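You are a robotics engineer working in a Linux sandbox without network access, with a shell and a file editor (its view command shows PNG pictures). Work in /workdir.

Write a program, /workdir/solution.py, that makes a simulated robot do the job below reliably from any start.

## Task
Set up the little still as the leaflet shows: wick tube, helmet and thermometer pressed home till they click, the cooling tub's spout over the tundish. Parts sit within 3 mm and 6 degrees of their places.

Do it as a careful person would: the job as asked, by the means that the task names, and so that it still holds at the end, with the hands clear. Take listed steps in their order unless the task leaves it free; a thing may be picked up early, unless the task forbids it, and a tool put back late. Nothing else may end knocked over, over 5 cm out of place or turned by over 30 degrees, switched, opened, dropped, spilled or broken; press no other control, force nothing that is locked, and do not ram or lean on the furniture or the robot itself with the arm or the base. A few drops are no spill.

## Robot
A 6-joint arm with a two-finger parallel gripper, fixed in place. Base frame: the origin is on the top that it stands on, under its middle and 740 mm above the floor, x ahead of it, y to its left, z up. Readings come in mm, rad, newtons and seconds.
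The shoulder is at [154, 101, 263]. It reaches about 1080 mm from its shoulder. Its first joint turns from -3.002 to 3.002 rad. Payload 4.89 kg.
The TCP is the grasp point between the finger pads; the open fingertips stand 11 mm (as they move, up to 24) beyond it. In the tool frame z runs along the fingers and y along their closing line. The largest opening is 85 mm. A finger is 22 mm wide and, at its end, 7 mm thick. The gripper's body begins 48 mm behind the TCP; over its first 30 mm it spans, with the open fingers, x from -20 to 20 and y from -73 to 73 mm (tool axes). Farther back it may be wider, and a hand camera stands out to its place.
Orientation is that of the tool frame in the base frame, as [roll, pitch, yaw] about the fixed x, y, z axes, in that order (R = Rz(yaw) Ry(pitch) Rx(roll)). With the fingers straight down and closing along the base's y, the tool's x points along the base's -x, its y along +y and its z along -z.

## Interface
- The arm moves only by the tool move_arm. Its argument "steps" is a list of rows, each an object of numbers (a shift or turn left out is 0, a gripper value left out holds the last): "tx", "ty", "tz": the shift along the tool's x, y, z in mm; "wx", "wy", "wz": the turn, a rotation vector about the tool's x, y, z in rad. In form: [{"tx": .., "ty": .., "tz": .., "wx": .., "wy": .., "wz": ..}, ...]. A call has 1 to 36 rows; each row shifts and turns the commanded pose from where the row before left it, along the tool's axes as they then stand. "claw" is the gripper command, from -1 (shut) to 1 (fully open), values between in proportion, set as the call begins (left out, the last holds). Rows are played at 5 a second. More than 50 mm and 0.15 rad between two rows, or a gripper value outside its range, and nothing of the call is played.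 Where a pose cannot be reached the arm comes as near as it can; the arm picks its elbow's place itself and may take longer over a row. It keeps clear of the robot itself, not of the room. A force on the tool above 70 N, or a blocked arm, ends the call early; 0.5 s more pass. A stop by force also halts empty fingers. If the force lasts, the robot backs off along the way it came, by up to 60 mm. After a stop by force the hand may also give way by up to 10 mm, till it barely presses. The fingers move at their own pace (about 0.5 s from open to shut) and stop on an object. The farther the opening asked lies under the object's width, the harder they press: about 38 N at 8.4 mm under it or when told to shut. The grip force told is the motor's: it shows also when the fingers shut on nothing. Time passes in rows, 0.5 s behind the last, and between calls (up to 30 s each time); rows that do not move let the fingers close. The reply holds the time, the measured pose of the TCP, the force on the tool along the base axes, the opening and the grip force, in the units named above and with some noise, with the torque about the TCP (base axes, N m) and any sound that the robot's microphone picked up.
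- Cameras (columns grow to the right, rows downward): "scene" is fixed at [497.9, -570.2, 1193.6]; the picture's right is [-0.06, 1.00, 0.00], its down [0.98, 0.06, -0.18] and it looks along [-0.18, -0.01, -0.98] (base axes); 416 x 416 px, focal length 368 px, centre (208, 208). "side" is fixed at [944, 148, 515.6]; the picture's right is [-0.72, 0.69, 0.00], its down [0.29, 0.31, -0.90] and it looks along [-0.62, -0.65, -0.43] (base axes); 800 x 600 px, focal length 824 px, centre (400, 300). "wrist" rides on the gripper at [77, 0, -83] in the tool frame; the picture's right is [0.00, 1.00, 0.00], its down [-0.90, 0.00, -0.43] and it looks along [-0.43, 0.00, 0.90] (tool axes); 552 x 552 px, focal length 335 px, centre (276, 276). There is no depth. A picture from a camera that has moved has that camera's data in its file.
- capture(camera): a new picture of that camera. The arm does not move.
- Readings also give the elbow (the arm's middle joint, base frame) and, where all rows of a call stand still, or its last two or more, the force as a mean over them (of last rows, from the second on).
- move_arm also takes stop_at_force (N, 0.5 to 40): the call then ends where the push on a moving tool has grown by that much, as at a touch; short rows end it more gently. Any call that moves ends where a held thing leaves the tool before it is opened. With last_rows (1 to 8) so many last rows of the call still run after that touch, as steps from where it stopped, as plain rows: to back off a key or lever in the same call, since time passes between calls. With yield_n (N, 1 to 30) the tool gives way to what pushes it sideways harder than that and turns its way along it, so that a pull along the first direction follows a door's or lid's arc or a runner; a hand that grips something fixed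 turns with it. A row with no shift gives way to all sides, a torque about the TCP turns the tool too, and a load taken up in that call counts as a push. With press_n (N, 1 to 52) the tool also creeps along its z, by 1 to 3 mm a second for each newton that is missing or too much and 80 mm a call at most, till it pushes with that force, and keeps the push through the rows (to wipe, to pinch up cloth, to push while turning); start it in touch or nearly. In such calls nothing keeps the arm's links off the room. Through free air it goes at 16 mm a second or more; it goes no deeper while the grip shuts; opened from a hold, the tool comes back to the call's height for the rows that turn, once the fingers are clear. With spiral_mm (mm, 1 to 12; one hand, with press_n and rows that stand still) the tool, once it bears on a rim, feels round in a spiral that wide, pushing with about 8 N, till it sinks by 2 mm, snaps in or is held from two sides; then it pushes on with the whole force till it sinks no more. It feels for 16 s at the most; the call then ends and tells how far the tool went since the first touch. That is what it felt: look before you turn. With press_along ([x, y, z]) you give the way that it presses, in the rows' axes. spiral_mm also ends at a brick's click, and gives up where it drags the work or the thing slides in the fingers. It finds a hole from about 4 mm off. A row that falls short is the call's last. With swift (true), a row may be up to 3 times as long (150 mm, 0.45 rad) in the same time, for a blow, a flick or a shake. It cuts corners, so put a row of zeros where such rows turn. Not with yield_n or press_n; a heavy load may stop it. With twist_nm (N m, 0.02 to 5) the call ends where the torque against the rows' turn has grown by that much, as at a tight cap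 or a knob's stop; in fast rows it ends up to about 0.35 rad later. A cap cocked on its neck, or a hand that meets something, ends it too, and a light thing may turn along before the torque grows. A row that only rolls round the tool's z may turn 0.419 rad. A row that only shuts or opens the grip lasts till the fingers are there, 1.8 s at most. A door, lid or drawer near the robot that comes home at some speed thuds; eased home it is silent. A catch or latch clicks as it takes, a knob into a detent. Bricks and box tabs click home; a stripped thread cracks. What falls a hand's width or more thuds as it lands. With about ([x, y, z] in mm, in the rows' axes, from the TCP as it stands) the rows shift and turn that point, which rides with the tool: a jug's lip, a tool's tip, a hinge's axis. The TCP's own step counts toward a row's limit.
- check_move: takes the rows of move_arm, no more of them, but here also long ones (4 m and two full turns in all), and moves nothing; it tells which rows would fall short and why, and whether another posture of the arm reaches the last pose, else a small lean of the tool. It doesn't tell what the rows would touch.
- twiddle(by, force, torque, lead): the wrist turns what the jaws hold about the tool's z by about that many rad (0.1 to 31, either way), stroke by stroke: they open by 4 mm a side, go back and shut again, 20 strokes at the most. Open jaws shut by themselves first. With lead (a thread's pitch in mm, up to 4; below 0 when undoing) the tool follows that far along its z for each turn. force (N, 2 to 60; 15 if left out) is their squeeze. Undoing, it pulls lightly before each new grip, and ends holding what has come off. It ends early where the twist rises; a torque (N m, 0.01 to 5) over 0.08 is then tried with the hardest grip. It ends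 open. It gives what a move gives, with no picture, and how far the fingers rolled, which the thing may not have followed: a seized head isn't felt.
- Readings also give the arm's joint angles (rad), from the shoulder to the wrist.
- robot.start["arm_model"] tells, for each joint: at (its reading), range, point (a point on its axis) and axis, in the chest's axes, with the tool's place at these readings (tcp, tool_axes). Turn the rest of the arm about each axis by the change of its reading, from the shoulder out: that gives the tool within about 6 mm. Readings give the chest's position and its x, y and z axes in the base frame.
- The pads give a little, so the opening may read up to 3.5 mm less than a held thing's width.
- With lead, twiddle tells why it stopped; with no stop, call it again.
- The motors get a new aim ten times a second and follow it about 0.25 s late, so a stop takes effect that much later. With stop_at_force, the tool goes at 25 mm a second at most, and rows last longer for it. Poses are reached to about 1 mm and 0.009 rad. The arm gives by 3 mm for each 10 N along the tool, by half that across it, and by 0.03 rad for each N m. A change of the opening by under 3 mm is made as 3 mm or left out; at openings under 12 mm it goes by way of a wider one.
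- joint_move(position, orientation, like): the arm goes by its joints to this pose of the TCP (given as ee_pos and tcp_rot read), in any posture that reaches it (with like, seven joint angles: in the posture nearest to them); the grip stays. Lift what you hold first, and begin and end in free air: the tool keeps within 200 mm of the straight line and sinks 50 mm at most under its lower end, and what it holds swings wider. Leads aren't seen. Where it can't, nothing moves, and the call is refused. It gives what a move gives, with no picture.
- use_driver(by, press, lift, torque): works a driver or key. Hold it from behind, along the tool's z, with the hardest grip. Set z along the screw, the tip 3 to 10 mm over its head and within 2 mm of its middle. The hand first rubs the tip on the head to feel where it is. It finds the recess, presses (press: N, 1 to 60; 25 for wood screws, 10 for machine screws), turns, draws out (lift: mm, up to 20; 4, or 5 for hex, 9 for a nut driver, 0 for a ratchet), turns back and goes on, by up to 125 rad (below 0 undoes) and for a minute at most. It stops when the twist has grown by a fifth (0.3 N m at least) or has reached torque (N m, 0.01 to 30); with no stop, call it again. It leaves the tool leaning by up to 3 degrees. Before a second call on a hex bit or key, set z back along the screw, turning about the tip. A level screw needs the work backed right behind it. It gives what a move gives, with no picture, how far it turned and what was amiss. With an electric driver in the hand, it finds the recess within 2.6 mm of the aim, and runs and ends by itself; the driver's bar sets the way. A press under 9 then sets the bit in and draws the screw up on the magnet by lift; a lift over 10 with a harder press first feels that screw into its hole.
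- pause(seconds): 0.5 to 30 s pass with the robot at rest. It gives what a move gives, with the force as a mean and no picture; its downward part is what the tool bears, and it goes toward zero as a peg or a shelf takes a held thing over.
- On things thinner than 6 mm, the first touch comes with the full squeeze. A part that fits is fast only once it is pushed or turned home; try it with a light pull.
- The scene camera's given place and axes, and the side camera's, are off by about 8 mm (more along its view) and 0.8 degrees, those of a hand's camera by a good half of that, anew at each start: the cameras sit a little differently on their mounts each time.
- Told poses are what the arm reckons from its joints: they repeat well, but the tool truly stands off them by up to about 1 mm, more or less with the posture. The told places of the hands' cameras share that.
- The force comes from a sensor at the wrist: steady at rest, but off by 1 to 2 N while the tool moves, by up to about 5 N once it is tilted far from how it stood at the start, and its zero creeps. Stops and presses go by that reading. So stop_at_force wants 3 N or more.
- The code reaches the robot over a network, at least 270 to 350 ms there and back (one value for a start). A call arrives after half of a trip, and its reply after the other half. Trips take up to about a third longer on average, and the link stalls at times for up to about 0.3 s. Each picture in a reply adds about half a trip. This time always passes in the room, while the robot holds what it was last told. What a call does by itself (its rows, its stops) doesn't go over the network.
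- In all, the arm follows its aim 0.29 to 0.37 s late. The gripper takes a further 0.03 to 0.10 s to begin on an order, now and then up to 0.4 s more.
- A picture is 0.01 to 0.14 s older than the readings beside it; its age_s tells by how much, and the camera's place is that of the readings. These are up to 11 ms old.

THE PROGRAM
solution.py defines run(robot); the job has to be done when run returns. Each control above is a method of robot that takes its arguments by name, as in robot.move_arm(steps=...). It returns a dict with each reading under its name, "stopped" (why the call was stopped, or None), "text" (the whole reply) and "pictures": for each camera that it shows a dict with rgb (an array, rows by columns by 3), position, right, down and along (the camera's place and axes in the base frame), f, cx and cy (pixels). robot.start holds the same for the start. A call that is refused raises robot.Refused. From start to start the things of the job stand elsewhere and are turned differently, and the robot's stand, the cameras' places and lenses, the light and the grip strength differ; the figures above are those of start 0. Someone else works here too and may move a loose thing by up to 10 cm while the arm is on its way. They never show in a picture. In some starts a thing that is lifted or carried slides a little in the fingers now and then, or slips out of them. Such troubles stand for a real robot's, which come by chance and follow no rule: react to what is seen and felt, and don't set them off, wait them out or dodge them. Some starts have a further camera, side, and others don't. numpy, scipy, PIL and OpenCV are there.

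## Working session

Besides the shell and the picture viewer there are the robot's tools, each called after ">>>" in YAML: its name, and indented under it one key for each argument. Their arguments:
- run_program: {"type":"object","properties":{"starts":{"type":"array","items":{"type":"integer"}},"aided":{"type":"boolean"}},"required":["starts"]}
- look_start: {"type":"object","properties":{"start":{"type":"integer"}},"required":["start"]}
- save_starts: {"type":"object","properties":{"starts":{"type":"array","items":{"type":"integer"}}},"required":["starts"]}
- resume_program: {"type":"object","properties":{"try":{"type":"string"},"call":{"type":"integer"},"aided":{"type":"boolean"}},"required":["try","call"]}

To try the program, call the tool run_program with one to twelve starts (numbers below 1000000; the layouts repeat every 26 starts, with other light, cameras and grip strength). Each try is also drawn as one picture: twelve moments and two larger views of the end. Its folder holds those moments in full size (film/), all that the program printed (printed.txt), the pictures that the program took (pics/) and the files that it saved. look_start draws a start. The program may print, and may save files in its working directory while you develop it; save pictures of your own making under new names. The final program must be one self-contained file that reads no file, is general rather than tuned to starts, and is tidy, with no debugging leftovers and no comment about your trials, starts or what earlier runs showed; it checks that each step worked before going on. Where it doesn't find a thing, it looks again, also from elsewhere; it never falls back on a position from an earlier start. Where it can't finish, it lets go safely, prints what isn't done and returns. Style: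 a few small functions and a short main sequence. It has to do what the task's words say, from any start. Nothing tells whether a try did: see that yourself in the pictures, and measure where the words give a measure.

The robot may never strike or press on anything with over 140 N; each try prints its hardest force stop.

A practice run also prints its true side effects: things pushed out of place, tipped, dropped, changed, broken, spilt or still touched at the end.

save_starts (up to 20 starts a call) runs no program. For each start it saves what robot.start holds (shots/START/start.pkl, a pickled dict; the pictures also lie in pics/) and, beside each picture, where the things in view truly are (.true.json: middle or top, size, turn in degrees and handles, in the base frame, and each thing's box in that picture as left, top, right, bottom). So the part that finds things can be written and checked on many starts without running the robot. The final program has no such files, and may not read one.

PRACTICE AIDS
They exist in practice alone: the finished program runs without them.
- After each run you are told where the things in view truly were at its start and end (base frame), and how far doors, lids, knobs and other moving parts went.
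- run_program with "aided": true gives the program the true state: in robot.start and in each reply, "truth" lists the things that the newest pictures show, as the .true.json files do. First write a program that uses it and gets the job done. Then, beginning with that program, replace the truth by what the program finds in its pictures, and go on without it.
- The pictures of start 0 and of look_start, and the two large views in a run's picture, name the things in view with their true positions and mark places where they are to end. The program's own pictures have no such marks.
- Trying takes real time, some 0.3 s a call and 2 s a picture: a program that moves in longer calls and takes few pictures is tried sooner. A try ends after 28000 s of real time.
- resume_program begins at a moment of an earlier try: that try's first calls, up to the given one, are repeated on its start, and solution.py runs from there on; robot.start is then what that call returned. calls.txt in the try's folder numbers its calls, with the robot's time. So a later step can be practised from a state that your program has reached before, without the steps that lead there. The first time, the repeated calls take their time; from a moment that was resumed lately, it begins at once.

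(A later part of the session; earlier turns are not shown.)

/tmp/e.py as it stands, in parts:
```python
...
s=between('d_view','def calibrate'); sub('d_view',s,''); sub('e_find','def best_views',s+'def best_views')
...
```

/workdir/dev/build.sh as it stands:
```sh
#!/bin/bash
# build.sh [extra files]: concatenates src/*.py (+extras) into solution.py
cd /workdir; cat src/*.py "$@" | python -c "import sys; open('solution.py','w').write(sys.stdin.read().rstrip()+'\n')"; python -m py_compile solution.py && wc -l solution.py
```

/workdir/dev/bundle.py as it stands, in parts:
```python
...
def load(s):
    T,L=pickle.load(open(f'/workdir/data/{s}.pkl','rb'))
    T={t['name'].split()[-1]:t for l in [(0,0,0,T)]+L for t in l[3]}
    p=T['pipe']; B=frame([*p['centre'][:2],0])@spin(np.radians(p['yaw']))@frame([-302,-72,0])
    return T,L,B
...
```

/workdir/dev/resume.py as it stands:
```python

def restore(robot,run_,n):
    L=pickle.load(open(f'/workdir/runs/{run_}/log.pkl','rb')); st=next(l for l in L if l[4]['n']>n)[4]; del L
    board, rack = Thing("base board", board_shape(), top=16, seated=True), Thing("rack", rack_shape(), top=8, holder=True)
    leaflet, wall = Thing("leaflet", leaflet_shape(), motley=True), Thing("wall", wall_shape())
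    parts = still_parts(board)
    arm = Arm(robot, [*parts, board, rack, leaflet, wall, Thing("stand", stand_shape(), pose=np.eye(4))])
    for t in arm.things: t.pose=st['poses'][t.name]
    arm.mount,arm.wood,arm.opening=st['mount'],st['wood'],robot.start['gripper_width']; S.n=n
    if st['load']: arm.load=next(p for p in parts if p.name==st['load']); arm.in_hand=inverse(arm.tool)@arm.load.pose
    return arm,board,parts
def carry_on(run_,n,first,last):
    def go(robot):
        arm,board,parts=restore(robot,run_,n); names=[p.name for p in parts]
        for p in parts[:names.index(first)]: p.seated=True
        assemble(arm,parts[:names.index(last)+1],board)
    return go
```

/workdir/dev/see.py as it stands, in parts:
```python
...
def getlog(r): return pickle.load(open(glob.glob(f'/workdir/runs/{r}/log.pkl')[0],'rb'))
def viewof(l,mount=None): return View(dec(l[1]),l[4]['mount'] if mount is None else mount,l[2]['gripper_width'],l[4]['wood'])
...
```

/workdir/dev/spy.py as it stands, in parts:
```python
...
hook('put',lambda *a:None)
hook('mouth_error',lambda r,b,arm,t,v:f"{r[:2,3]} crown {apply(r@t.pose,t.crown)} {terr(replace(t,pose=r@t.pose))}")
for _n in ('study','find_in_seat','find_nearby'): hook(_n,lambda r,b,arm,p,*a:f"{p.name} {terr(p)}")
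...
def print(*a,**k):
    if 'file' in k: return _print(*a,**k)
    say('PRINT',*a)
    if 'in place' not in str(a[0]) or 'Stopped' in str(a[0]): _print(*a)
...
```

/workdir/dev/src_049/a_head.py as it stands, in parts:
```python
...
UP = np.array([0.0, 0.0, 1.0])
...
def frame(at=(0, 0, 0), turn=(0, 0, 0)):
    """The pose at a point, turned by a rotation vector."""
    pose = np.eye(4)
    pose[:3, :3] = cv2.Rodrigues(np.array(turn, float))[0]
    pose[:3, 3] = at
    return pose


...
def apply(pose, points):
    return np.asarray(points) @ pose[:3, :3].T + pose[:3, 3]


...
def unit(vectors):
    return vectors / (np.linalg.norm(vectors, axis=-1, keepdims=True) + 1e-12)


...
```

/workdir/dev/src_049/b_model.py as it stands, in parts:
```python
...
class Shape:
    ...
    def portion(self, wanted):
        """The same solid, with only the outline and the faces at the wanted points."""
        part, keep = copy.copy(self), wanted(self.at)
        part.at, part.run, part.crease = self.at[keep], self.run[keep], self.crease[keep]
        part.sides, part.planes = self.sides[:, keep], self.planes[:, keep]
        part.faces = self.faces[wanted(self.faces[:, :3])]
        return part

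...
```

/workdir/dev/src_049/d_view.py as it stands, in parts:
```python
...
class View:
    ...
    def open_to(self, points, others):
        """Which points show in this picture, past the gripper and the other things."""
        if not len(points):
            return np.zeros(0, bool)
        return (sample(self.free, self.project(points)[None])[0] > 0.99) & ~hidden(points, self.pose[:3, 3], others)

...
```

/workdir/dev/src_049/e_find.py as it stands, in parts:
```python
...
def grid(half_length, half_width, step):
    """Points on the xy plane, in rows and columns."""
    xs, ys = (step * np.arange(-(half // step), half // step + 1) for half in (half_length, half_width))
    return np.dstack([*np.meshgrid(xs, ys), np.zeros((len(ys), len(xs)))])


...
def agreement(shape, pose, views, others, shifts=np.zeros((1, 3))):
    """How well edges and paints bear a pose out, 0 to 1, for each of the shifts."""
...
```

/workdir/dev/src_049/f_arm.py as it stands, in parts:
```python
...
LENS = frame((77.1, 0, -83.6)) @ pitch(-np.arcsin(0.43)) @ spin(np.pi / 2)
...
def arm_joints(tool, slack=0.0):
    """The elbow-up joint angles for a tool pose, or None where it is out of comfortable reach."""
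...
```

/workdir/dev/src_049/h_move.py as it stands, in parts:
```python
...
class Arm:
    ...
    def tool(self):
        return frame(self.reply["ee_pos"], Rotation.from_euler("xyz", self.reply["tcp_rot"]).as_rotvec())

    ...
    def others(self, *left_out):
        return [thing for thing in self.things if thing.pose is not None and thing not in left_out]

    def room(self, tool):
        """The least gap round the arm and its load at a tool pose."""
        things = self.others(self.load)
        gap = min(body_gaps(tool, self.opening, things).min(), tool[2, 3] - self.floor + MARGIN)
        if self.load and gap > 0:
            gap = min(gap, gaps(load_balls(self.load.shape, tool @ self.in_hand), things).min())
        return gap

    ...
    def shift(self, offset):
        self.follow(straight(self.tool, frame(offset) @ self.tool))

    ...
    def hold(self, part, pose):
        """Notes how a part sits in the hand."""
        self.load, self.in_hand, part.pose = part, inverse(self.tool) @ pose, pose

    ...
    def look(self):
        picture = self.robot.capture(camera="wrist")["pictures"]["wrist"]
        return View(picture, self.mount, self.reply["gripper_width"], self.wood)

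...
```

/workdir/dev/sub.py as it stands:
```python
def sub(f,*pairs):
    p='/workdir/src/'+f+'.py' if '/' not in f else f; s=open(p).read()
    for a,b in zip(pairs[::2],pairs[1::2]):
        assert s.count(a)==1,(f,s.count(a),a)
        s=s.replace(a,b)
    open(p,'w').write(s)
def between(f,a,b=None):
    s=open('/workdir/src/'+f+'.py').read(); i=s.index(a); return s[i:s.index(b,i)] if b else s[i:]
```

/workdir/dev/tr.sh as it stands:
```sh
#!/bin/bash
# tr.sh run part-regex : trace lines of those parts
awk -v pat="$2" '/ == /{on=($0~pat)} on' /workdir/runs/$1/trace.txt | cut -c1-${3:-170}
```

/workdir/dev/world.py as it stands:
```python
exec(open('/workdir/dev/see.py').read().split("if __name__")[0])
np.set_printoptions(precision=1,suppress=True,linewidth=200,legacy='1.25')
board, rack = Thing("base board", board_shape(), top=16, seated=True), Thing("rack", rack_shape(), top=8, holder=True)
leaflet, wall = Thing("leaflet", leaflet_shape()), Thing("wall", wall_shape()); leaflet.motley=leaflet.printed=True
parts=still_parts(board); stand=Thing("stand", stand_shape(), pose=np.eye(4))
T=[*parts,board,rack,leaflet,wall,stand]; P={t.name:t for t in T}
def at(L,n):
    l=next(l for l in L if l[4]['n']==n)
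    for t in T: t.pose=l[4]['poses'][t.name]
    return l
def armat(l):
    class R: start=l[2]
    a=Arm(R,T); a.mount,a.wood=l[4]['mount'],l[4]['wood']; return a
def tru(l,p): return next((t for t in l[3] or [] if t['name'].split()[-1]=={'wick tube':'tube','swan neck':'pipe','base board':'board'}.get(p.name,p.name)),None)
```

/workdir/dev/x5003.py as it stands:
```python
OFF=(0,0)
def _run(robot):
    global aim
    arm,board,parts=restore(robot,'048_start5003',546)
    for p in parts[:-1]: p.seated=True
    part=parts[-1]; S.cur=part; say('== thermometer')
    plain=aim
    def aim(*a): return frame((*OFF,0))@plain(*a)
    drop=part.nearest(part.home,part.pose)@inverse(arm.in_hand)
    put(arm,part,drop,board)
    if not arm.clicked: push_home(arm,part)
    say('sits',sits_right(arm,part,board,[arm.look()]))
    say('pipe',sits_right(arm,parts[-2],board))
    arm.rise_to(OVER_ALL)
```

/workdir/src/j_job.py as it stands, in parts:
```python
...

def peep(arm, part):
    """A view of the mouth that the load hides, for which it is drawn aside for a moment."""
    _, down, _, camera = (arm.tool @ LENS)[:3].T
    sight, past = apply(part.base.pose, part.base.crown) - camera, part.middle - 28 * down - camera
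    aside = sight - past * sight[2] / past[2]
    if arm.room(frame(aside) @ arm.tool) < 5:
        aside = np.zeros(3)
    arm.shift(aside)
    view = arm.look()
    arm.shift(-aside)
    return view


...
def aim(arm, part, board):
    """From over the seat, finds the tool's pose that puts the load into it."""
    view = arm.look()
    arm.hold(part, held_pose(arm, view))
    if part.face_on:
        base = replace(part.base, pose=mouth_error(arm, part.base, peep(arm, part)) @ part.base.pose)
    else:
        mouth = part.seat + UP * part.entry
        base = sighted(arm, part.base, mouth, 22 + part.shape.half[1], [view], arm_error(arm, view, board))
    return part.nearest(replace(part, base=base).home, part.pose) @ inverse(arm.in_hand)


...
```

View /workdir/view/see.png

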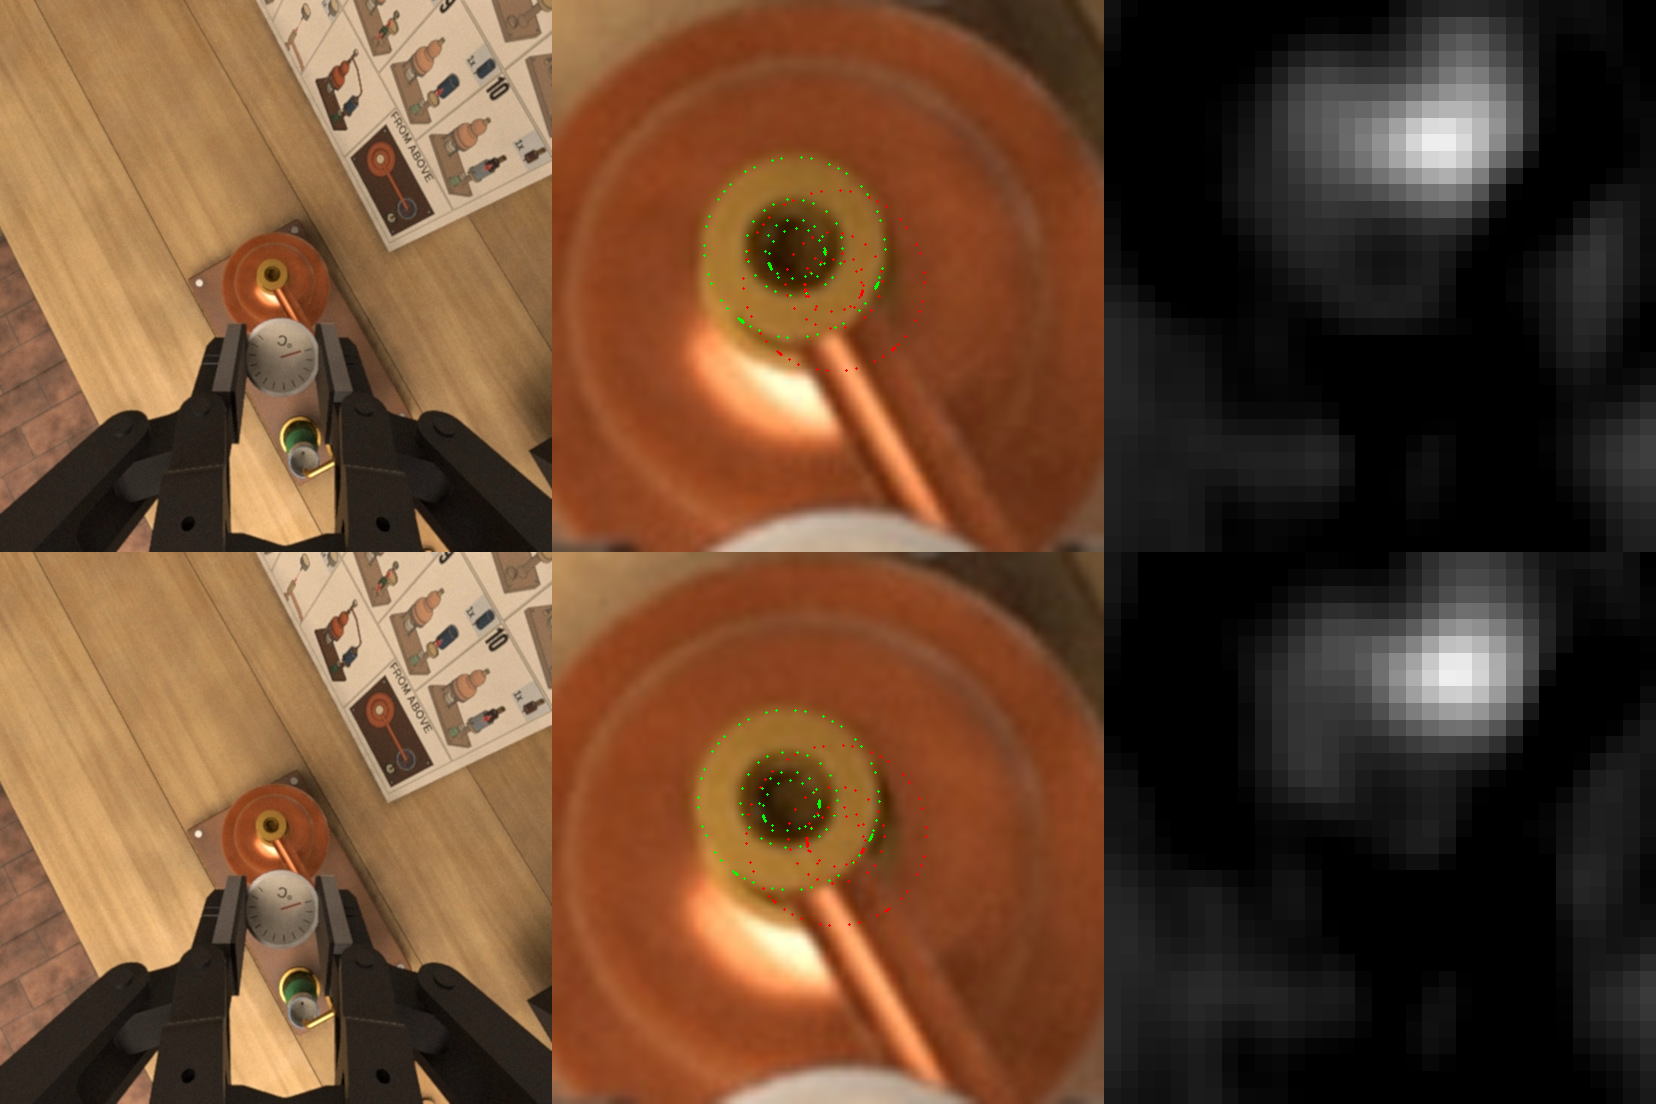

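```bash
cd /workdir && export OMP_NUM_THREADS=1 OPENBLAS_NUM_THREADS=1; python - <<'E'
exec(open('dev/sub.py').read())
sub('j_job',between('j_job','def peep(','def aim('),
'''def mouth_error(thing, view, others):
    """The shift by which the mouth at a thing's top shows off its place; none if it does not show well."""
    mouth = thing.shape.portion(lambda points: np.linalg.norm(points - thing.crown, axis=1) < 12)
    shifts = grid(8, 8, 0.5).reshape(-1, 3)
    scores = agreement(mouth, thing.pose, [view], others, shifts)
    return frame(shifts[scores.argmax()] * (scores.max() > 0.3))


def peeped(arm, base):
    """A copy of the base whose mouth the load hides, shifted to where that shows with the load drawn aside."""
    _, down, _, camera = (arm.tool @ LENS)[:3].T
    sight, past = apply(base.pose, base.crown) - camera, arm.load.middle - 28 * down - camera
    aside = sight - past * sight[2] / past[2]
    if arm.room(frame(aside) @ arm.tool) < 5:
        return base
    arm.shift(aside)
    error = mouth_error(base, arm.look(), arm.others(base))
    arm.shift(-aside)
    return replace(base, pose=error @ base.pose)


''',
'replace(part.base, pose=mouth_error(arm, part.base, peep(arm, part)) @ part.base.pose)','peeped(arm, part.base)')
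sub('/workdir/dev/spy.py',"lambda r,b,arm,t,v:f\"{r[:2,3]} crown","lambda r,b,t,v,o:f\"{r[:2,3]} crown")
E
dev/build.sh dev/spy.py dev/resume.py dev/x5003.py; cat > /tmp/me.py <<'E'
exec(open('/workdir/dev/world.py').read())
import os
runs=sorted(os.path.basename(os.path.dirname(f)) for f in glob.glob('/workdir/runs/0[34]*_start*/log.pkl') if os.path.basename(os.path.dirname(f))[:3] in ('039','040','042','044','048'))
t=P['swan neck']; th=P['thermometer']
mouth = t.shape.portion(lambda points: np.linalg.norm(points - t.crown, axis=1) < 12); shifts=grid(8,8,0.5).reshape(-1,3)
for r in runs[int(sys.argv[1])::2]:
    L=getlog(r); out=[]; room=None
    for l in L:
        if l[0].startswith('thermometer:aim') and room is None:
            at(L,l[4]['n']); a=armat(l); a.opening=l[2]['gripper_width']; a.hold(th,th.pose)
            _, down, _, camera = (a.tool @ LENS)[:3].T
            sight, past = apply(t.pose, t.crown) - camera, a.load.middle - 28 * down - camera
            aside = sight - past * sight[2] / past[2]; room=f"aside {np.linalg.norm(aside):.0f} room {a.room(frame(aside)@a.tool):.0f} joints {arm_joints(frame(aside)@a.tool) is not None}"
    n0=max([l[4]['n'] for l in L if l[0].startswith('swan neck:take')] or [1e9]); n1=min([l[4]['n'] for l in L if l[0].startswith('thermometer:aim')] or [0])
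    for l in L:
        if n0<l[4]['n']<n1 and l[4]['load']!='swan neck':
            at(L,l[4]['n']); a=armat(l); c=apply(t.pose,t.crown); cam=(a.tool@LENS)[:3,3]; tt=tru(l,t)
            if tt is None or np.linalg.norm(c-cam)>260 or abs(c[2]-251)>3: continue
            v=viewof(l)
            if not v.open_to(c[None]+UP,a.others(t))[0]: continue
            sc=agreement(mouth,t.pose,[v],a.others(t),shifts); s=shifts[sc.argmax()]; second=sc[np.linalg.norm(shifts-s,axis=1)>2.5].max()
            out.append(f"{np.linalg.norm(c-cam):.0f}mm {np.degrees(np.arccos(unit(cam-c)[2])):.0f}° {sc.max():.2f}/{second:.2f} {s[:2]}")
    print(r[:3],r[9:],room,' | '.join(out[:3]),flush=True)
E
(timeout 500 python /tmp/me.py 0 > /tmp/hp0.txt 2>&1 &  timeout 500 python /tmp/me.py 1 > /tmp/hp1.txt 2>&1; wait); cat /tmp/hp0.txt /tmp/hp1.txt | sort | sed -E 's/ +/ /g' | cut -c1-170
```

```text
2472 solution.py
039 181 aside 29 room 25 joints True 187mm 31° 0.69/0.27 [-0.5 0.5] | 177mm 17° 0.42/0.15 [-0.5 0. ]
039 182 aside 16 room 16 joints True 186mm 37° 0.62/0.28 [0.5 0. ] | 179mm 17° 0.61/0.19 [0.5 0.5] | 155mm 30° 0.67/0.24 [0.5 0. ]
039 183 aside 8 room 12 joints True 185mm 30° 0.66/0.20 [ 0. -1.] | 200mm 31° 0.63/0.29 [ 0. -1.] | 143mm 55° 0.56/0.27 [0. 0.]
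039 184 aside 31 room 24 joints True 186mm 31° 0.74/0.29 [ 0. -0.5] | 187mm 25° 0.55/0.21 [0.5 0. ] | 149mm 24° 0.66/0.19 [ 0.5 -0.5]
039 185 aside 17 room 16 joints True 187mm 36° 0.67/0.30 [0.5 0. ] | 178mm 17° 0.58/0.24 [0.5 1. ] | 125mm 42° 0.65/0.28 [0.5 0. ]
039 186 aside 8 room 13 joints True 186mm 31° 0.66/0.21 [-0.5 0. ] | 187mm 25° 0.58/0.27 [-0.5 0. ] | 145mm 53° 0.72/0.32 [1. 0.]
039 187 aside 23 room 20 joints True 187mm 31° 0.66/0.30 [ 0. -0.5] | 187mm 25° 0.61/0.26 [0. 0.]
039 189 aside 24 room 20 joints True 186mm 31° 0.70/0.27 [ 0. -0.5] | 187mm 25° 0.55/0.21 [0.5 0. ]
039 190 aside 30 room 21 joints True 174mm 22° 0.55/0.20 [ 0.5 -0.5]
040 188 aside 23 room 20 joints True 186mm 31° 0.58/0.22 [-0.5 0. ] | 188mm 25° 0.43/0.16 [-0.5 0.5] | 94mm 37° 0.59/0.19 [0.5 0. ]
040 191 aside 18 room 16 joints True 187mm 37° 0.63/0.30 [ 0.5 -0.5] | 178mm 17° 0.59/0.25 [1.5 1. ] | 154mm 29° 0.68/0.24 [0.5 0.5]
040 192 aside 24 room 17 joints True 173mm 22° 0.55/0.19 [ 0.5 -0.5] | 247mm 46° 0.50/0.24 [ 0.5 -1. ] | 119mm 36° 0.60/0.19 [0.5 0.5]
040 193 aside 31 room 21 joints True 170mm 16° 0.62/0.19 [ 0. -1.] | 246mm 46° 0.52/0.27 [ 0. -1.5] | 132mm 13° 0.61/0.22 [0. 0.5]
040 194 aside 17 room 16 joints True 184mm 29° 0.62/0.18 [-1. 0.] | 188mm 25° 0.53/0.23 [-1. 0.] | 160mm 29° 0.57/0.21 [0.5 0. ]
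040 195 aside 8 room 12 joints True 185mm 31° 0.67/0.30 [1. 0.] | 187mm 25° 0.56/0.17 [1. 0.] | 142mm 54° 0.54/0.26 [-0.5 0. ]
040 196 aside 31 room 21 joints True 169mm 16° 0.58/0.18 [-0.5 -0.5] | 124mm 31° 0.64/0.24 [0. 0.]
040 197 aside 17 room 16 joints True 186mm 30° 0.63/0.21 [ 0. -0.5] | 188mm 25° 0.51/0.21 [0. 0.5] | 85mm 35° 0.50/0.17 [0.5 0. ]
040 198 aside 12 room 13 joints True 186mm 31° 0.71/0.20 [ 0.5 -2.5] | 201mm 31° 0.64/0.26 [ 0. -1.5] | 152mm 41° 0.63/0.22 [0. 0.]
040 199 aside 18 room 16 joints True 172mm 16° 0.59/0.16 [-0.5 -0.5] | 247mm 47° 0.46/0.22 [-0.5 -1.5] | 161mm 29° 0.61/0.25 [0. 0.]
040 200 aside 13 room 14 joints True 185mm 36° 0.65/0.29 [ 0. -0.5] | 178mm 17° 0.47/0.16 [0.5 0. ] | 157mm 41° 0.53/0.22 [0.5 0. ]
040 201 aside 31 room 25 joints True 186mm 37° 0.66/0.30 [ 1. -1.] | 177mm 16° 0.55/0.23 [ 0.5 -0.5]
042 2000 aside 30 room 25 joints True 187mm 37° 0.62/0.32 [ 0. -0.5] | 178mm 17° 0.66/0.25 [0.5 1. ] | 140mm 12° 0.57/0.24 [0.5 0.5]
042 2001 None 
042 2002 aside 17 room 16 joints True 186mm 36° 0.67/0.31 [-0.5 0. ] | 188mm 25° 0.68/0.25 [0. 0.5] | 155mm 30° 0.61/0.24 [ 0. -0.5]
042 2003 aside 29 room 24 joints True 185mm 31° 0.63/0.26 [-0.5 -0.5] | 188mm 25° 0.64/0.27 [-0.5 0. ] | 129mm 25° 0.58/0.14 [0. 0.]
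042 2004 aside 31 room 24 joints True 187mm 31° 0.62/0.20 [0. 0.] | 186mm 25° 0.58/0.27 [0. 0.5] | 136mm 33° 0.45/0.18 [ 0.5 -0.5]
042 2005 aside 19 room 16 joints True 132mm 40° 0.57/0.24 [ 1. -0.5] | 155mm 30° 0.62/0.26 [ 0. -0.5]
042 2006 aside 31 room 24 joints True 186mm 30° 0.64/0.24 [ 0. -0.5] | 200mm 31° 0.75/0.35 [ 0.5 -0.5]
042 2007 aside 23 room 20 joints True 187mm 30° 0.60/0.18 [0. 0.] | 187mm 25° 0.52/0.20 [0.5 0. ] | 92mm 33° 0.54/0.16 [ 0.5 -0.5]
042 2008 aside 24 room 20 joints True 186mm 30° 0.66/0.27 [ 1. -0.5] | 188mm 25° 0.49/0.17 [1. 0.] | 89mm 39° 0.56/0.21 [ 0.5 -0.5]
042 2009 aside 13 room 13 joints True 186mm 30° 0.59/0.23 [-1.5 -1. ] | 200mm 31° 0.57/0.27 [-1. -1.] | 148mm 41° 0.63/0.31 [0. 0.]
042 2010 aside 30 room 21 joints True 174mm 21° 0.58/0.20 [ 0. -0.5]
042 2011 aside 17 room 16 joints True 184mm 29° 0.59/0.20 [ 0. -2.5] | 201mm 32° 0.60/0.31 [-1.5 -1.5] | 155mm 30° 0.55/0.19 [0.5 0. ]
044 3000 aside 23 room 17 joints True 173mm 22° 0.52/0.20 [ 0.5 -1. ] | 246mm 47° 0.47/0.22 [ 0.5 -1.5]
044 3001 aside 32 room 21 joints True 170mm 16° 0.59/0.14 [0. 0.] | 149mm 6° 0.56/0.26 [0. 0.5]
044 3002 aside 17 room 16 joints True 186mm 30° 0.68/0.26 [ 0. -0.5] | 187mm 25° 0.54/0.18 [0. 0.] | 157mm 56° 0.59/0.24 [0. 0.]
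044 3003 aside 31 room 24 joints True 186mm 37° 0.62/0.29 [0. 0.5] | 188mm 25° 0.66/0.23 [0.5 1. ]
044 3004 aside 30 room 21 joints True 169mm 16° 0.58/0.19 [ 0. -1.]
044 3005 aside 17 room 16 joints True 186mm 31° 0.74/0.31 [ 0.5 -0.5] | 187mm 25° 0.61/0.22 [ 0. -0.5] | 154mm 30° 0.57/0.13 [0. 0.5]
044 3006 aside 24 room 19 joints True 185mm 30° 0.73/0.21 [ 0. -1.] | 201mm 31° 0.60/0.23 [ 0.5 -1. ] | 92mm 32° 0.65/0.18 [0.5 0. ]
044 3007 aside 17 room 16 joints True 170mm 16° 0.58/0.20 [-0.5 -0.5] | 247mm 46° 0.50/0.25 [-0.5 -1. ] | 159mm 29° 0.61/0.25 [0.5 0. ]
044 3008 aside 12 room 14 joints True 186mm 36° 0.69/0.28 [0.5 0. ] | 187mm 25° 0.55/0.19 [0.5 0.5] | 154mm 41° 0.66/0.24 [0. 0.]
044 3013 aside 120 room -1 joints False 174mm 22° 0.54/0.23 [-1. 1.] | 247mm 46° 0.53/0.24 [-1.5 1. ] | 133mm 33° 0.62/0.15 [0.5 1. ]
044 3020 aside 29 room 21 joints True 186mm 31° 0.63/0.27 [0. 0.] | 188mm 25° 0.56/0.22 [0.5 0. ]
044 3024 aside 31 room 21 joints True 174mm 22° 0.69/0.23 [-0.5 -0.5] | 247mm 46° 0.50/0.28 [-0.5 -2. ]
048 1002 aside 31 room 21 joints True 169mm 16° 0.56/0.18 [-1. 0.] | 145mm 43° 0.54/0.20 [0. 0.]
048 1021 aside 12 room 13 joints True 185mm 30° 0.71/0.27 [-1.5 -0.5] | 188mm 25° 0.59/0.18 [-2. -0.5] | 148mm 41° 0.59/0.22 [0. 0.]
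048 4002 aside 40 room 25 joints True 201mm 44° 0.60/0.30 [1. 0.] | 177mm 17° 0.64/0.26 [1.5 1. ] | 102mm 39° 0.65/0.27 [-0.5 -0.5]
048 4007 aside 16 room 16 joints True 186mm 36° 0.61/0.29 [0.5 0. ] | 187mm 25° 0.57/0.22 [-0.5 1. ] | 152mm 57° 0.54/0.26 [0. 0.]
048 5000 aside 29 room 20 joints True 173mm 21° 0.54/0.21 [-0.5 -0.5]
048 5001 aside 18 room 16 joints True 185mm 31° 0.63/0.28 [0. 0.] | 187mm 25° 0.66/0.28 [0.5 0.5] | 158mm 45° 0.44/0.15 [0. 0.]
048 5002 aside 24 room 17 joints True 173mm 21° 0.60/0.23 [ 0.5 -1. ] | 246mm 46° 0.43/0.26 [ 0.5 -1. ] | 126mm 38° 0.63/0.30 [0.5 0.5]
048 5003 aside 31 room 25 joints True 205mm 44° 0.56/0.30 [0.5 0.5] | 177mm 17° 0.63/0.28 [1.5 0.5]
048 5004 aside 17 room 16 joints True 187mm 30° 0.68/0.24 [ 0. -0.5] | 200mm 32° 0.51/0.27 [-0.5 -0.5] | 147mm 56° 0.56/0.20 [-0.5 0. ]
048 5005 aside 31 room 22 joints True 212mm 37° 0.66/0.26 [-0.5 -1. ]
048 5006 aside 32 room 21 joints True 170mm 17° 0.59/0.16 [ 1. -0.5] | 247mm 46° 0.56/0.30 [ 1. -2.] | 125mm 31° 0.66/0.24 [0.5 0.5]
048 5007 aside 17 room 16 joints True 187mm 30° 0.68/0.29 [ 0.5 -1. ] | 187mm 25° 0.71/0.29 [ 0.5 -0.5] | 92mm 32° 0.57/0.16 [0. 0.]
```

>>> resume_program:
  try: "048_start5003"
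  call: 546
  aided: true

```text
start 5003: the program ran to its end; ended at 1451 s after 80 calls; force stops 0; side effects: none; picture: runs/051_start5003/film.png
truly, at the start (base frame, mm): spirit burner middle [491.0, -363.0, 16.0], turned 132.0 degrees; iron trivet middle [257.0, -673.0, 35.0], turned 152.0 degrees; copper boiler middle [413.0, -694.0, 36.0], turned 110.0 degrees; mash sieve middle [439.0, -582.0, 16.0], turned -69.0 degrees; sample flask middle [480.0, -250.0, 22.0], turned -67.0 degrees; enamel tundish middle [127.0, -401.0, 16.0], turned 69.0 degrees; cooling tub middle [409.0, -143.0, 34.0], turned 68.0 degrees; copper worm middle [419.0, -15.0, 42.0], turned 20.0 degrees; swan neck pipe middle [230.0, -100.0, 53.0], turned 90.0 degrees; brass wick tube middle [382.0, -219.0, 10.0], turned -103.0 degrees; copper helmet middle [475.0, -807.0, 35.0], turned 172.0 degrees; still thermometer middle [408.0, -421.0, 12.0], turned -104.0 degrees
truly, at the end (base frame, mm): spirit burner middle [291.0, -479.0, 32.0], turned 117.0 degrees; iron trivet middle [290.0, -479.0, 51.0], turned -150.0 degrees; copper boiler middle [291.0, -480.0, 116.0], turned 109.0 degrees; sample flask middle [350.0, -318.0, 38.0], turned -80.0 degrees; enamel tundish middle [350.0, -318.0, 62.0], turned 175.0 degrees; cooling tub middle [306.0, -319.0, 126.0], turned 90.0 degrees; copper worm middle [289.0, -319.0, 138.0], turned -24.0 degrees; swan neck pipe middle [290.0, -400.0, 206.0], turned 91.0 degrees; brass wick tube middle [291.0, -479.0, 52.0], turned -87.0 degrees; copper helmet middle [291.0, -480.0, 177.0], turned 162.0 degrees; still thermometer middle [291.0, -479.0, 252.0], turned -44.0 degrees
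```

```bash
cd /workdir; grep '^#' runs/051_start5003/trace.txt | cut -c1-220 | head -44; dev/tr.sh 044_start3013 thermometer 200 | cut -c1-200
```

```text
#546 == thermometer
#548   carry True calls 2 4s
#549   held_pose 0.32->0.85 d 1.1 a 0.0 err [-0.3  0.3 -1. ] tilt 0.1/0
#551   mouth_error [ 1.5 -4. ] crown [ 291.1 -478.5  251. ] err [ 0.1 -0.1  0.7] tilt 0.0/0 yaw -0.3
#557   lower True [ 0.4 -0.2  6.2] F [ 0.5 -0.6  0.1]
#563    MOVE :follow<shift<press<seat<put<_run [] wrist_force: [1.5, 2.1, 13.4] | gripper_width: 27.6 | heard: snap
#563   press clicked True sank [ 0.2  0.2 -7.2] calls 6 F [-0.4  0.2 14.2]
#567   seat True [ 0.1  0.2 -0.9] F [ 0.8 -1.2  5.4]
#573   misfit thermometer 1.30 score 0.80 crown [ 1.3 -3.7 -0.1] err [ 0.2  1.5 -0.1] tilt 3.8/0
#573   sighted thermometer [0. 0.] + [0.2 0. ]
#573 sits True
#577   misfit swan neck 1.07 score 0.54 crown [-0.5 -2.8 -4. ] err [0.7 1.8 0.3] tilt 4.2/0 yaw 0.1
#585   straighten 
#589   misfit swan neck 1.30 score 0.64 crown [-0.1 -3.2 -6.5] err [0.1 2.8 0.7] tilt 5.1/0 yaw 0.2
#597   straighten 
#601   misfit swan neck 1.01 score 0.57 crown [-0.3 -2.6 -5.3] err [-0.2  2.8  0.8] tilt 4.0/0 yaw -0.2
#609   straighten 
#613   misfit swan neck 1.29 score 0.61 crown [ 0.1 -3.2 -6.9] err [-0.2  3.   0.8] tilt 5.1/0 yaw -0.0
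#621   straighten 
#625   misfit swan neck 1.15 score 0.63 crown [ 0.  -2.7 -6.1] err [-0.1  3.   0.7] tilt 4.6/0 yaw 0.0
#625 pipe False
#626 END 1450.5 22.55715808
#521 == thermometer 1129.2 try 0 err [-0.   0.4  0.6] tilt 179.7/180
#521   plan_move None
#521   plan_regrip cost 20.5 lean 30/53 to [ 490.7 -463.9   25.7] tilt 97 34s
#527   locate 0.63 moved [0.  0.1 0. ] err [-0.   0.5  0.6] tilt 179.7/180
#533   locate 0.58 moved [ 0.4  0.2 -0.4] err [0.4 0.8 0.3] tilt 179.8/180
#539   locate 0.52 moved [ 0.4 -0.2  0. ] err [0.8 0.6 0.3] tilt 179.8/180
#540   take width 27.9 F [-2.3 -1.4  0.3]
#555   carry True calls 15 77s 33s
#558   set_down  33s
#566   jogged 0.51 -> 0.51 tilt 90 -> 90 at [ 484.2 -455.1   14.2]
#566   study thermometer err [ 0.2 -0.1  0.2] tilt 90.0/90
#566 == thermometer 1297.1 try 1 err [ 0.2 -0.1  0.2] tilt 90.0/90
#566   plan_move cost 16.1 w 28 lift 14 lean 15/90 at [ 485.1 -446.3   34.3]
#571   locate 0.52 moved [0.1 0.3 0. ] err [0.3 0.3 0.2] tilt 90.0/90
#577   locate 0.55 moved [ 0.3 -0.4 -0.2] err [ 0.5 -0.2 -0.2] tilt 90.8/90
#583   locate 0.52 moved [1.  0.4 0. ] err [ 0.6 -0.7 -0.2] tilt 90.8/90
#584   take width 27.9 F [-1.4 -1.   0.8]
#593   carry True calls 9 35s
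#594   held_pose 0.05->0.59 d 1.5 a 0.3 err [ 0.  -0.2  1. ] tilt 0.4/1
#594   sighted swan neck [0. 0.] + [0.8 0.7]
#599   lower True [-0.9 -0.5  9.2] F [-0.2 -1.2  1.6]
#606    MOVE thermometer:follow<shift<press<seat<put<move_home [] wrist_force: [-4.1, -2.1, 21.9] | gripper_width: 27.9 | heard: snap
#606   press clicked True sank [ 0.4 -0.2 -9.3] calls 7 F [-1.1 -0.8 20.7]
#611   seat True [-0.6 -0.7  0.1] F [-0.3 -0.8  4.4]
#618   misfit thermometer 0.19 score 0.69 crown [0.  0.4 0.6] err [ 0.2 -0.3  0.6] tilt 0.5/1
#618   sighted thermometer [0. 0.] + [ 0.  -0.2]
#618 PRINT thermometer: in place
#626   misfit tundish 0.21 score 0.72 crown [ 0.4 -0.   0.6] err [0.5 0.3 0.2] tilt 0.2/0
#626   recheck 
#630   misfit swan neck 0.35 score 0.63 crown [-1.   0.  -0.4] err [ 0.3 -1.5 -0. ] tilt 0.5/0 yaw -0.2
#630   sighted swan neck [0. 0.] + [0.1 0. ]
#631 END 1437.2 293.467243961
```

```bash
cd /workdir && export OMP_NUM_THREADS=1 OPENBLAS_NUM_THREADS=1; rm -rf dev/src_051; cp -r src dev/src_051; sed -n 15,30p runs/048_start5003/trace.txt | cut -c1-200; grep "misfit" runs/048_start5003/trace.txt | head -14 | cut -c1-160; sed -n '/^def calibrate(/,/^$/p' src/d_view.py; sed -n '/^def calibrate(/,$p' src/d_view.py | tail -22; sed -n '/^def calibrate_on/,/^def [a-z_]*(/p;/^def find_everything/,/^def [a-z_]*(/p' src/i_look.py;  for f in runs/04{0,2,4,8}_start*/trace.txt; do grep -m1 "misfit burner" $f | sed -E 's/.*err (\[[^]]*\]).*/\1/' | tr -d '\n'; done
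```

```text
#41      burner err [ 0.7  2.8 -0.5] tilt 0.0/0
#41      wick tube err [-0.6  2.6 -0.5] tilt 0.0/0
#41      trivet err [-0.7  1.9  0. ] tilt 0.0/0 yaw -0.3
#41      boiler err [0.4 2.4 0. ] tilt 0.0/0
#41      sieve err [ 0.5  1.9 -0.5] tilt 0.0/0
#41      helmet err [0.8 2.  0. ] tilt 0.0/0
#41      flask err [0.4 2.9 0. ] tilt 0.0/0
#41      tundish err [-0.3  2.1 -0.4] tilt 0.0/0
#41      tub err [0.2 2.9 0. ] tilt 0.0/0 yaw 1.5
#41      worm err [-0.8  2.4 -1. ] tilt 1.1/0
#41      swan neck err [-0.5  1.4 -0.7] tilt 0.0/0 yaw 0.2
#41      thermometer err [0.4 2.7 0. ] tilt 0.0/0
#41   find_everything mount [-2.6 -3.6 -2.6] board [ 302.7 -404.2] leaflet [  39.4 -656.5] [41.0, -658.0, 133.0] rack [227.3  72.7   0. ] 205s
#41 == burner 166.1 try 0 err [ 0.7  2.8 -0.5] tilt 0.0/0
#41   plan_move cost 5.1 w 44 lift 14 lean 0/0 at [ 491.7 -360.2   30.8]
#46   locate 0.65 moved [-0.7 -0.4  0. ] err [ 0.   2.4 -0.5] tilt 0.0/0
#79   misfit burner 0.21 score 0.73 crown [-0.4 -0.5  0.2] err [-0.4  1.9 -0.3] tilt 0.2/0
#126   misfit wick tube 0.27 score 0.79 crown [0.7 0.3 0.1] err [-0.7  2.  -0.4] tilt 1.0/0
#163   misfit trivet 0.24 score 0.57 crown [-0.5 -0.2 -0. ] err [-0.2  2.6 -0. ] tilt 0.9/0 yaw -0.7
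#201   misfit boiler 0.45 score 0.70 crown [ 0.1  1.3 -0.2] err [-0.2  1.1 -0.2] tilt 0.6/0
#243   misfit sieve 0.20 score 0.59 crown [-0.  -0.4  0.4] err [-0.2  2.1  0.9] tilt 0.8/0
#294   misfit helmet 0.19 score 0.58 crown [ 0.5 -0.2 -0.2] err [ 0.2  2.2 -0.2] tilt 0.1/0
#333   misfit flask 0.25 score 0.80 crown [-0.7 -0.1 -0.2] err [-0.7  2.6 -0.2] tilt 0.9/0
#381   misfit tundish 0.43 score 0.70 crown [0.9 0.8 1.3] err [-0.   2.1  0.8] tilt 0.7/1
#418   misfit tub 0.25 score 0.61 crown [-0.6 -0.5 -0.2] err [-0.8  2.  -0.1] tilt 0.4/0 yaw -0.1
#462   misfit worm 0.48 score 0.40 crown [-1.3  0.7 -0.1] err [-0.7  1.4 -0.1] tilt 0.3/0
#510   misfit swan neck 1.66 score 0.58 crown [ 0.2 -2.8 -0.5] err [-0.4  3.7  5.7] tilt 4.0/0 yaw 0.1
#522   misfit swan neck 0.57 score 0.53 crown [-0.5  1.1 -2.2] err [ 0.4  3.3 -2.3] tilt 2.2/0 yaw -0.3
#605   misfit thermometer inf score -0.03 crown [-0.1  0.6 -7.2] err [ 300.5 -345.   235.8] tilt 0.2/48
#622   misfit swan neck 0.34 score 0.54 crown [0.6 0.1 0.7] err [0.1 3.7 1.3] tilt 1.1/0 yaw 0.1
def calibrate_on(arm, board, views, offsets):
    """Finds how the camera sits on the hand, and just where the board lies; the fit starts from each of the offsets."""
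    spans = (12, 8, 6, 4, 3, 2, 1.5, 1) * 2
    fits = [calibrate(board.shape, board.pose, arm.mount @ frame(offset), views, spans) for offset in offsets]
    score, board.pose, arm.mount = max(fits, key=lambda result: result[0])
    if score < 0.35:
        raise Trouble("the base board does not show as it should")
    for view in views:
        view.mount = arm.mount


def circle_board(arm, board):
def find_everything(arm, board, rack, leaflet, wall, parts):
    """Maps the table and calibrates the camera."""
    scene = View(arm.robot.start["pictures"]["scene"])
    arm.floor = OVER_LEAFLET
    high = find_board(arm, board, scene)
    wall.pose = board.pose @ frame((0, 460, 0))
    find_leaflet(arm, leaflet, board, [scene, high])
    arm.floor = OVER_PARTS
    views = [high, *circle_board(arm, board)]
    calibrate_on(arm, board, views, itertools.product((-9, 0, 9), repeat=3))
    for distance, rows in SURVEYS:
        if rack.pose is None:
            views += survey(arm, board, distance, rows)
            calibrate_on(arm, board, views, [(0, 0, 0)])
            find_rack(arm, rack, next(part for part in parts if part.bridges_to), board, views)
    leaflet.pose = fit(leaflet.shape, leaflet.pose, views, ON_TABLE, spans=(6, 4, 2, 1))
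    find_parts(arm, views, board.pose, TABLE)
    arm.floor = -np.inf
    for part in parts:
        search(arm, part, board)


def matched(part, views, others, gripped=False):
[ 0.8 -0.  -0.3][ 1.   1.4 -0.6][-0.3 -0.9 -0.4][-0.2  0.9 -0.3][ 0.4  1.2 -0.5][-0.5  0.5 -0.2][ 0.1 -1.  -0.3][ 0.3 -0.1 -0.3][-0.3 -0.3 -0.4][ 0.4 -0.8 -0.2][-0.8  0.9 -0.6][-0.7  0.6 -0.8][ 0.1  0.2 -0.1][ 0.4 -0.2 -0.2][-0.1 -0.1 -0.3][-0.7 -0.8 -0.4][ 1.  -0.5 -0.1][-1.5 -0.  -0. ][-0.3  0.  -0.5][-0.5  0.9 -0.4][ 0.3 -0.3 -0.6][ 0.3 -0.1 -0.2][ 0.3 -0.6 -0.6][-1.1 -1.1 -0.3][ 1.3  0.3 -0.3][-0.8  0.1 -0.3][-0.2 -0.6 -0.2][ 0.   0.2 -0.7][ 0.3  0.4 -0.1][ 0.1 -0.2 -0.5][ 0.5  0.5 -0.2][-0.1 -0.1 -0.4][-0.1 -0.4 -0.9][-0.5 -0.2 -0.3][-0.8 -1.6 -0.3][ 0.5 -0.3  0. ][ 0.1 -0.6 -0.4][-0.7 -0.  -0.3][-0.2 -0.8  1.2][ 0.6 -1.   0.1][-1.   0.2 -0.5][-0.8  1.1  0. ][-0.4  1.9 -0.3][-0.4 -0.9 -0.3][ 0.3 -0.4 -0.5][-0.4 -0.7 -0.2][-0.3 -0.8 -0.2]
```

```bash
cd /workdir && export OMP_NUM_THREADS=1 OPENBLAS_NUM_THREADS=1; sed -i 's/^OFF=.*/OFF=(0,0,-6.5)/; s/frame((\*OFF,0))/frame(OFF)/; /say(.pipe.,sits_right/d' dev/x5003.py; dev/build.sh dev/spy.py dev/resume.py dev/x5003.py; diff dev/src_048/j_job.py src/j_job.py
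```

```text
2471 solution.py
35a36,42
> def slid(part, view, down, aside):
>     """The likeliest pose of a part that has slid between the pads without turning."""
>     shifts = np.array([a * down + b * aside for a, b in itertools.product(range(-6, 13, 2), range(-5, 6))])
>     scores = agreement(part.shape, part.pose, [view], [], shifts) * credit(np.linalg.norm(shifts, axis=1), 0)
>     return frame(shifts[scores.argmax()]) @ part.pose
> 
> 
60a68,71
>     if part.face_on:
>         fits = [fit(part.shape, pose, [view], freedoms[:3], count=500, hold=(30, 30, 200))
>                 for pose in (part.pose, slid(part, view, down, np.cross(down, closing)))]
>         return max(part.pose, *fits, key=merit)
103a115,135
> def mouth_error(thing, view, others):
>     """The shift by which the mouth at a thing's top shows off its place; none if it does not show well."""
>     mouth = thing.shape.portion(lambda points: np.linalg.norm(points - thing.crown, axis=1) < 12)
>     shifts = grid(8, 8, 0.5).reshape(-1, 3)
>     scores = agreement(mouth, thing.pose, [view], others, shifts)
>     return frame(shifts[scores.argmax()] * (scores.max() > 0.3))
> 
> 
> def peeped(arm, base):
>     """A copy of the base whose mouth the load hides, shifted to where that shows with the load drawn aside."""
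>     _, down, _, camera = (arm.tool @ LENS)[:3].T
>     sight, past = apply(base.pose, base.crown) - camera, arm.load.middle - 28 * down - camera
>     aside = sight - past * sight[2] / past[2]
>     if arm.room(frame(aside) @ arm.tool) < 5:
>         return base
>     arm.shift(aside)
>     error = mouth_error(base, arm.look(), arm.others(base))
>     arm.shift(-aside)
>     return replace(base, pose=error @ base.pose)
> 
> 
108,109c140,144
<     mouth = part.seat + UP * part.entry
<     base = sighted(arm, part.base, mouth, 22 + part.shape.half[1], [view], arm_error(arm, view, board))
---
>     if part.face_on:
>         base = peeped(arm, part.base)
>     else:
>         mouth = part.seat + UP * part.entry
>         base = sighted(arm, part.base, mouth, 22 + part.shape.half[1], [view], arm_error(arm, view, board))
113c148
< def lower(arm, part, drop, slack):
---
> def lower(arm, part, drop):
119c154
<         if arm.tool[2, 3] - drop[2, 3] > slack:
---
>         if arm.tool[2, 3] - drop[2, 3] > part.slack:
121c156,158
<     return arm.tool[2, 3] - drop[2, 3] <= slack
---
>             if feeling and part.base.wobbly:    # the spiral has dragged the base aslant
>                 arm.shift((drop - arm.tool)[:3, 3] * (0.6, 0.6, 0))
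>     return arm.tool[2, 3] - drop[2, 3] <= part.slack
142c179
< def seat(arm, part, drop, slack):
---
> def seat(arm, part, drop):
145c182
<     entered = lower(arm, part, drop, slack)
---
>     entered = lower(arm, part, drop)
171c208
<     for trust in (3.5 * part.base.wobbly, 0, 0):    # a spiral may cock it in a base that can lean, so that comes last
---
>     for _ in range(3):
173c210
<         if seat(arm, part, drop, part.slack + trust):
---
>         if seat(arm, part, drop):
267c304
<     """Notes a part as seated if it has clicked, or if it shows in its place, set straight first if need be."""
---
>     """Notes a part as seated if it shows in its place, set straight first if need be, and has clicked if it should."""
273a311,312
>     if off == np.inf:
>         arm.heard = ""      # whatever has clicked, it was not this part
```

>>> resume_program:
  try: "048_start5003"
  call: 546
  aided: true

```text
start 5003: the program ran to its end; ended at 1325 s after 28 calls; force stops 0; side effects: lt thermometer is still touched; picture: runs/052_start5003/film.png
truly, at the start (base frame, mm): spirit burner middle [491.0, -363.0, 16.0], turned 132.0 degrees; iron trivet middle [257.0, -673.0, 35.0], turned 152.0 degrees; copper boiler middle [413.0, -694.0, 36.0], turned 110.0 degrees; mash sieve middle [439.0, -582.0, 16.0], turned -69.0 degrees; sample flask middle [480.0, -250.0, 22.0], turned -67.0 degrees; enamel tundish middle [127.0, -401.0, 16.0], turned 69.0 degrees; cooling tub middle [409.0, -143.0, 34.0], turned 68.0 degrees; copper worm middle [419.0, -15.0, 42.0], turned 20.0 degrees; swan neck pipe middle [230.0, -100.0, 53.0], turned 90.0 degrees; brass wick tube middle [382.0, -219.0, 10.0], turned -103.0 degrees; copper helmet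 middle [475.0, -807.0, 35.0], turned 172.0 degrees; still thermometer middle [408.0, -421.0, 12.0], turned -104.0 degrees
truly, at the end (base frame, mm): spirit burner middle [291.0, -479.0, 32.0], turned 117.0 degrees; iron trivet middle [290.0, -479.0, 51.0], turned -150.0 degrees; copper boiler middle [291.0, -478.0, 116.0], turned 107.0 degrees; sample flask middle [350.0, -318.0, 38.0], turned -80.0 degrees; enamel tundish middle [350.0, -318.0, 62.0], turned 175.0 degrees; cooling tub middle [374.0, -437.0, 41.0], turned -115.0 degrees; copper worm middle [347.0, -442.0, 40.0], turned 62.0 degrees; swan neck pipe middle [402.0, -489.0, 14.0], turned 101.0 degrees; brass wick tube middle [291.0, -479.0, 52.0], turned -87.0 degrees; copper helmet middle [291.0, -478.0, 177.0], turned 160.0 degrees; still thermometer middle [292.0, -476.0, 231.0], turned -43.0 degrees; leaflet middle [41.0, -658.0, 133.0], turned 87.0 degrees
CRASH Trouble('there is nothing where its seat should be')
```

```bash
cd /workdir; grep '^#' runs/052_start5003/trace.txt | cut -c1-220 | head -44
```

```text
#546 == thermometer
#548   carry True calls 2 3s
#549   held_pose 0.27->0.85 d 1.2 a 0.0 err [-0.4  0.3 -1. ] tilt 0.1/0
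#551   mouth_error [ 2. -4.] crown [ 291.6 -478.5  251. ] err [ 0.6 -0.1  0.7] tilt 0.0/0 yaw -0.3
#558    MOVE :lower<seat<put<_run ['press_n'] wrist_force: [1.9, 2.3, 11.2] | gripper_width: 27.6
#559    MOVE :lower<seat<put<_run ['press_n', 'spiral_mm'] wrist_force: [0.4, 2.2, 6.5] | gripper_width: 27.6 | the tool went since the first touch: [0.7, -0.6, 0.3]
#560   lower False [ 0.3 -0.9 10.2] F [-0.4 -0.2  6.6]
#562   seat False [ 0.4 -1.  10.2] F [-0.2  0.1  4.2]
#565    TRUTH MOVED worm [289.0, -319.0, 138.0] [291.0, -322.0, 138.0] 5
#565    TRUTH MOVED pipe [290.0, -400.0, 206.0] [292.0, -403.0, 220.0] 3
#565   carry True calls 2 1s
#566   held_pose 0.80->0.89 d 0.4 a 0.0 err [ 0.7  1.1 -0.5] tilt 0.1/3
#568    TRUTH MOVED tub [306.0, -319.0, 126.0] [308.0, -313.0, 129.0] 9
#568    TRUTH MOVED worm [291.0, -322.0, 138.0] [292.0, -308.0, 141.0] 14
#568    TRUTH MOVED pipe [292.0, -403.0, 220.0] [298.0, -376.0, 217.0] 9
#568   mouth_error [ 1.5 -1. ] crown [ 291.1 -475.5  251. ] err [ -7.9 -21.1 -10.3] tilt 0.0/9 yaw 0.7
#574   lower TROUBLE there is nothing where its seat should be
#574   seat TROUBLE there is nothing where its seat should be
#574   put TROUBLE there is nothing where its seat should be
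#574 Traceback (most recent call last):
#574 END 1325.0 3.52913913
```

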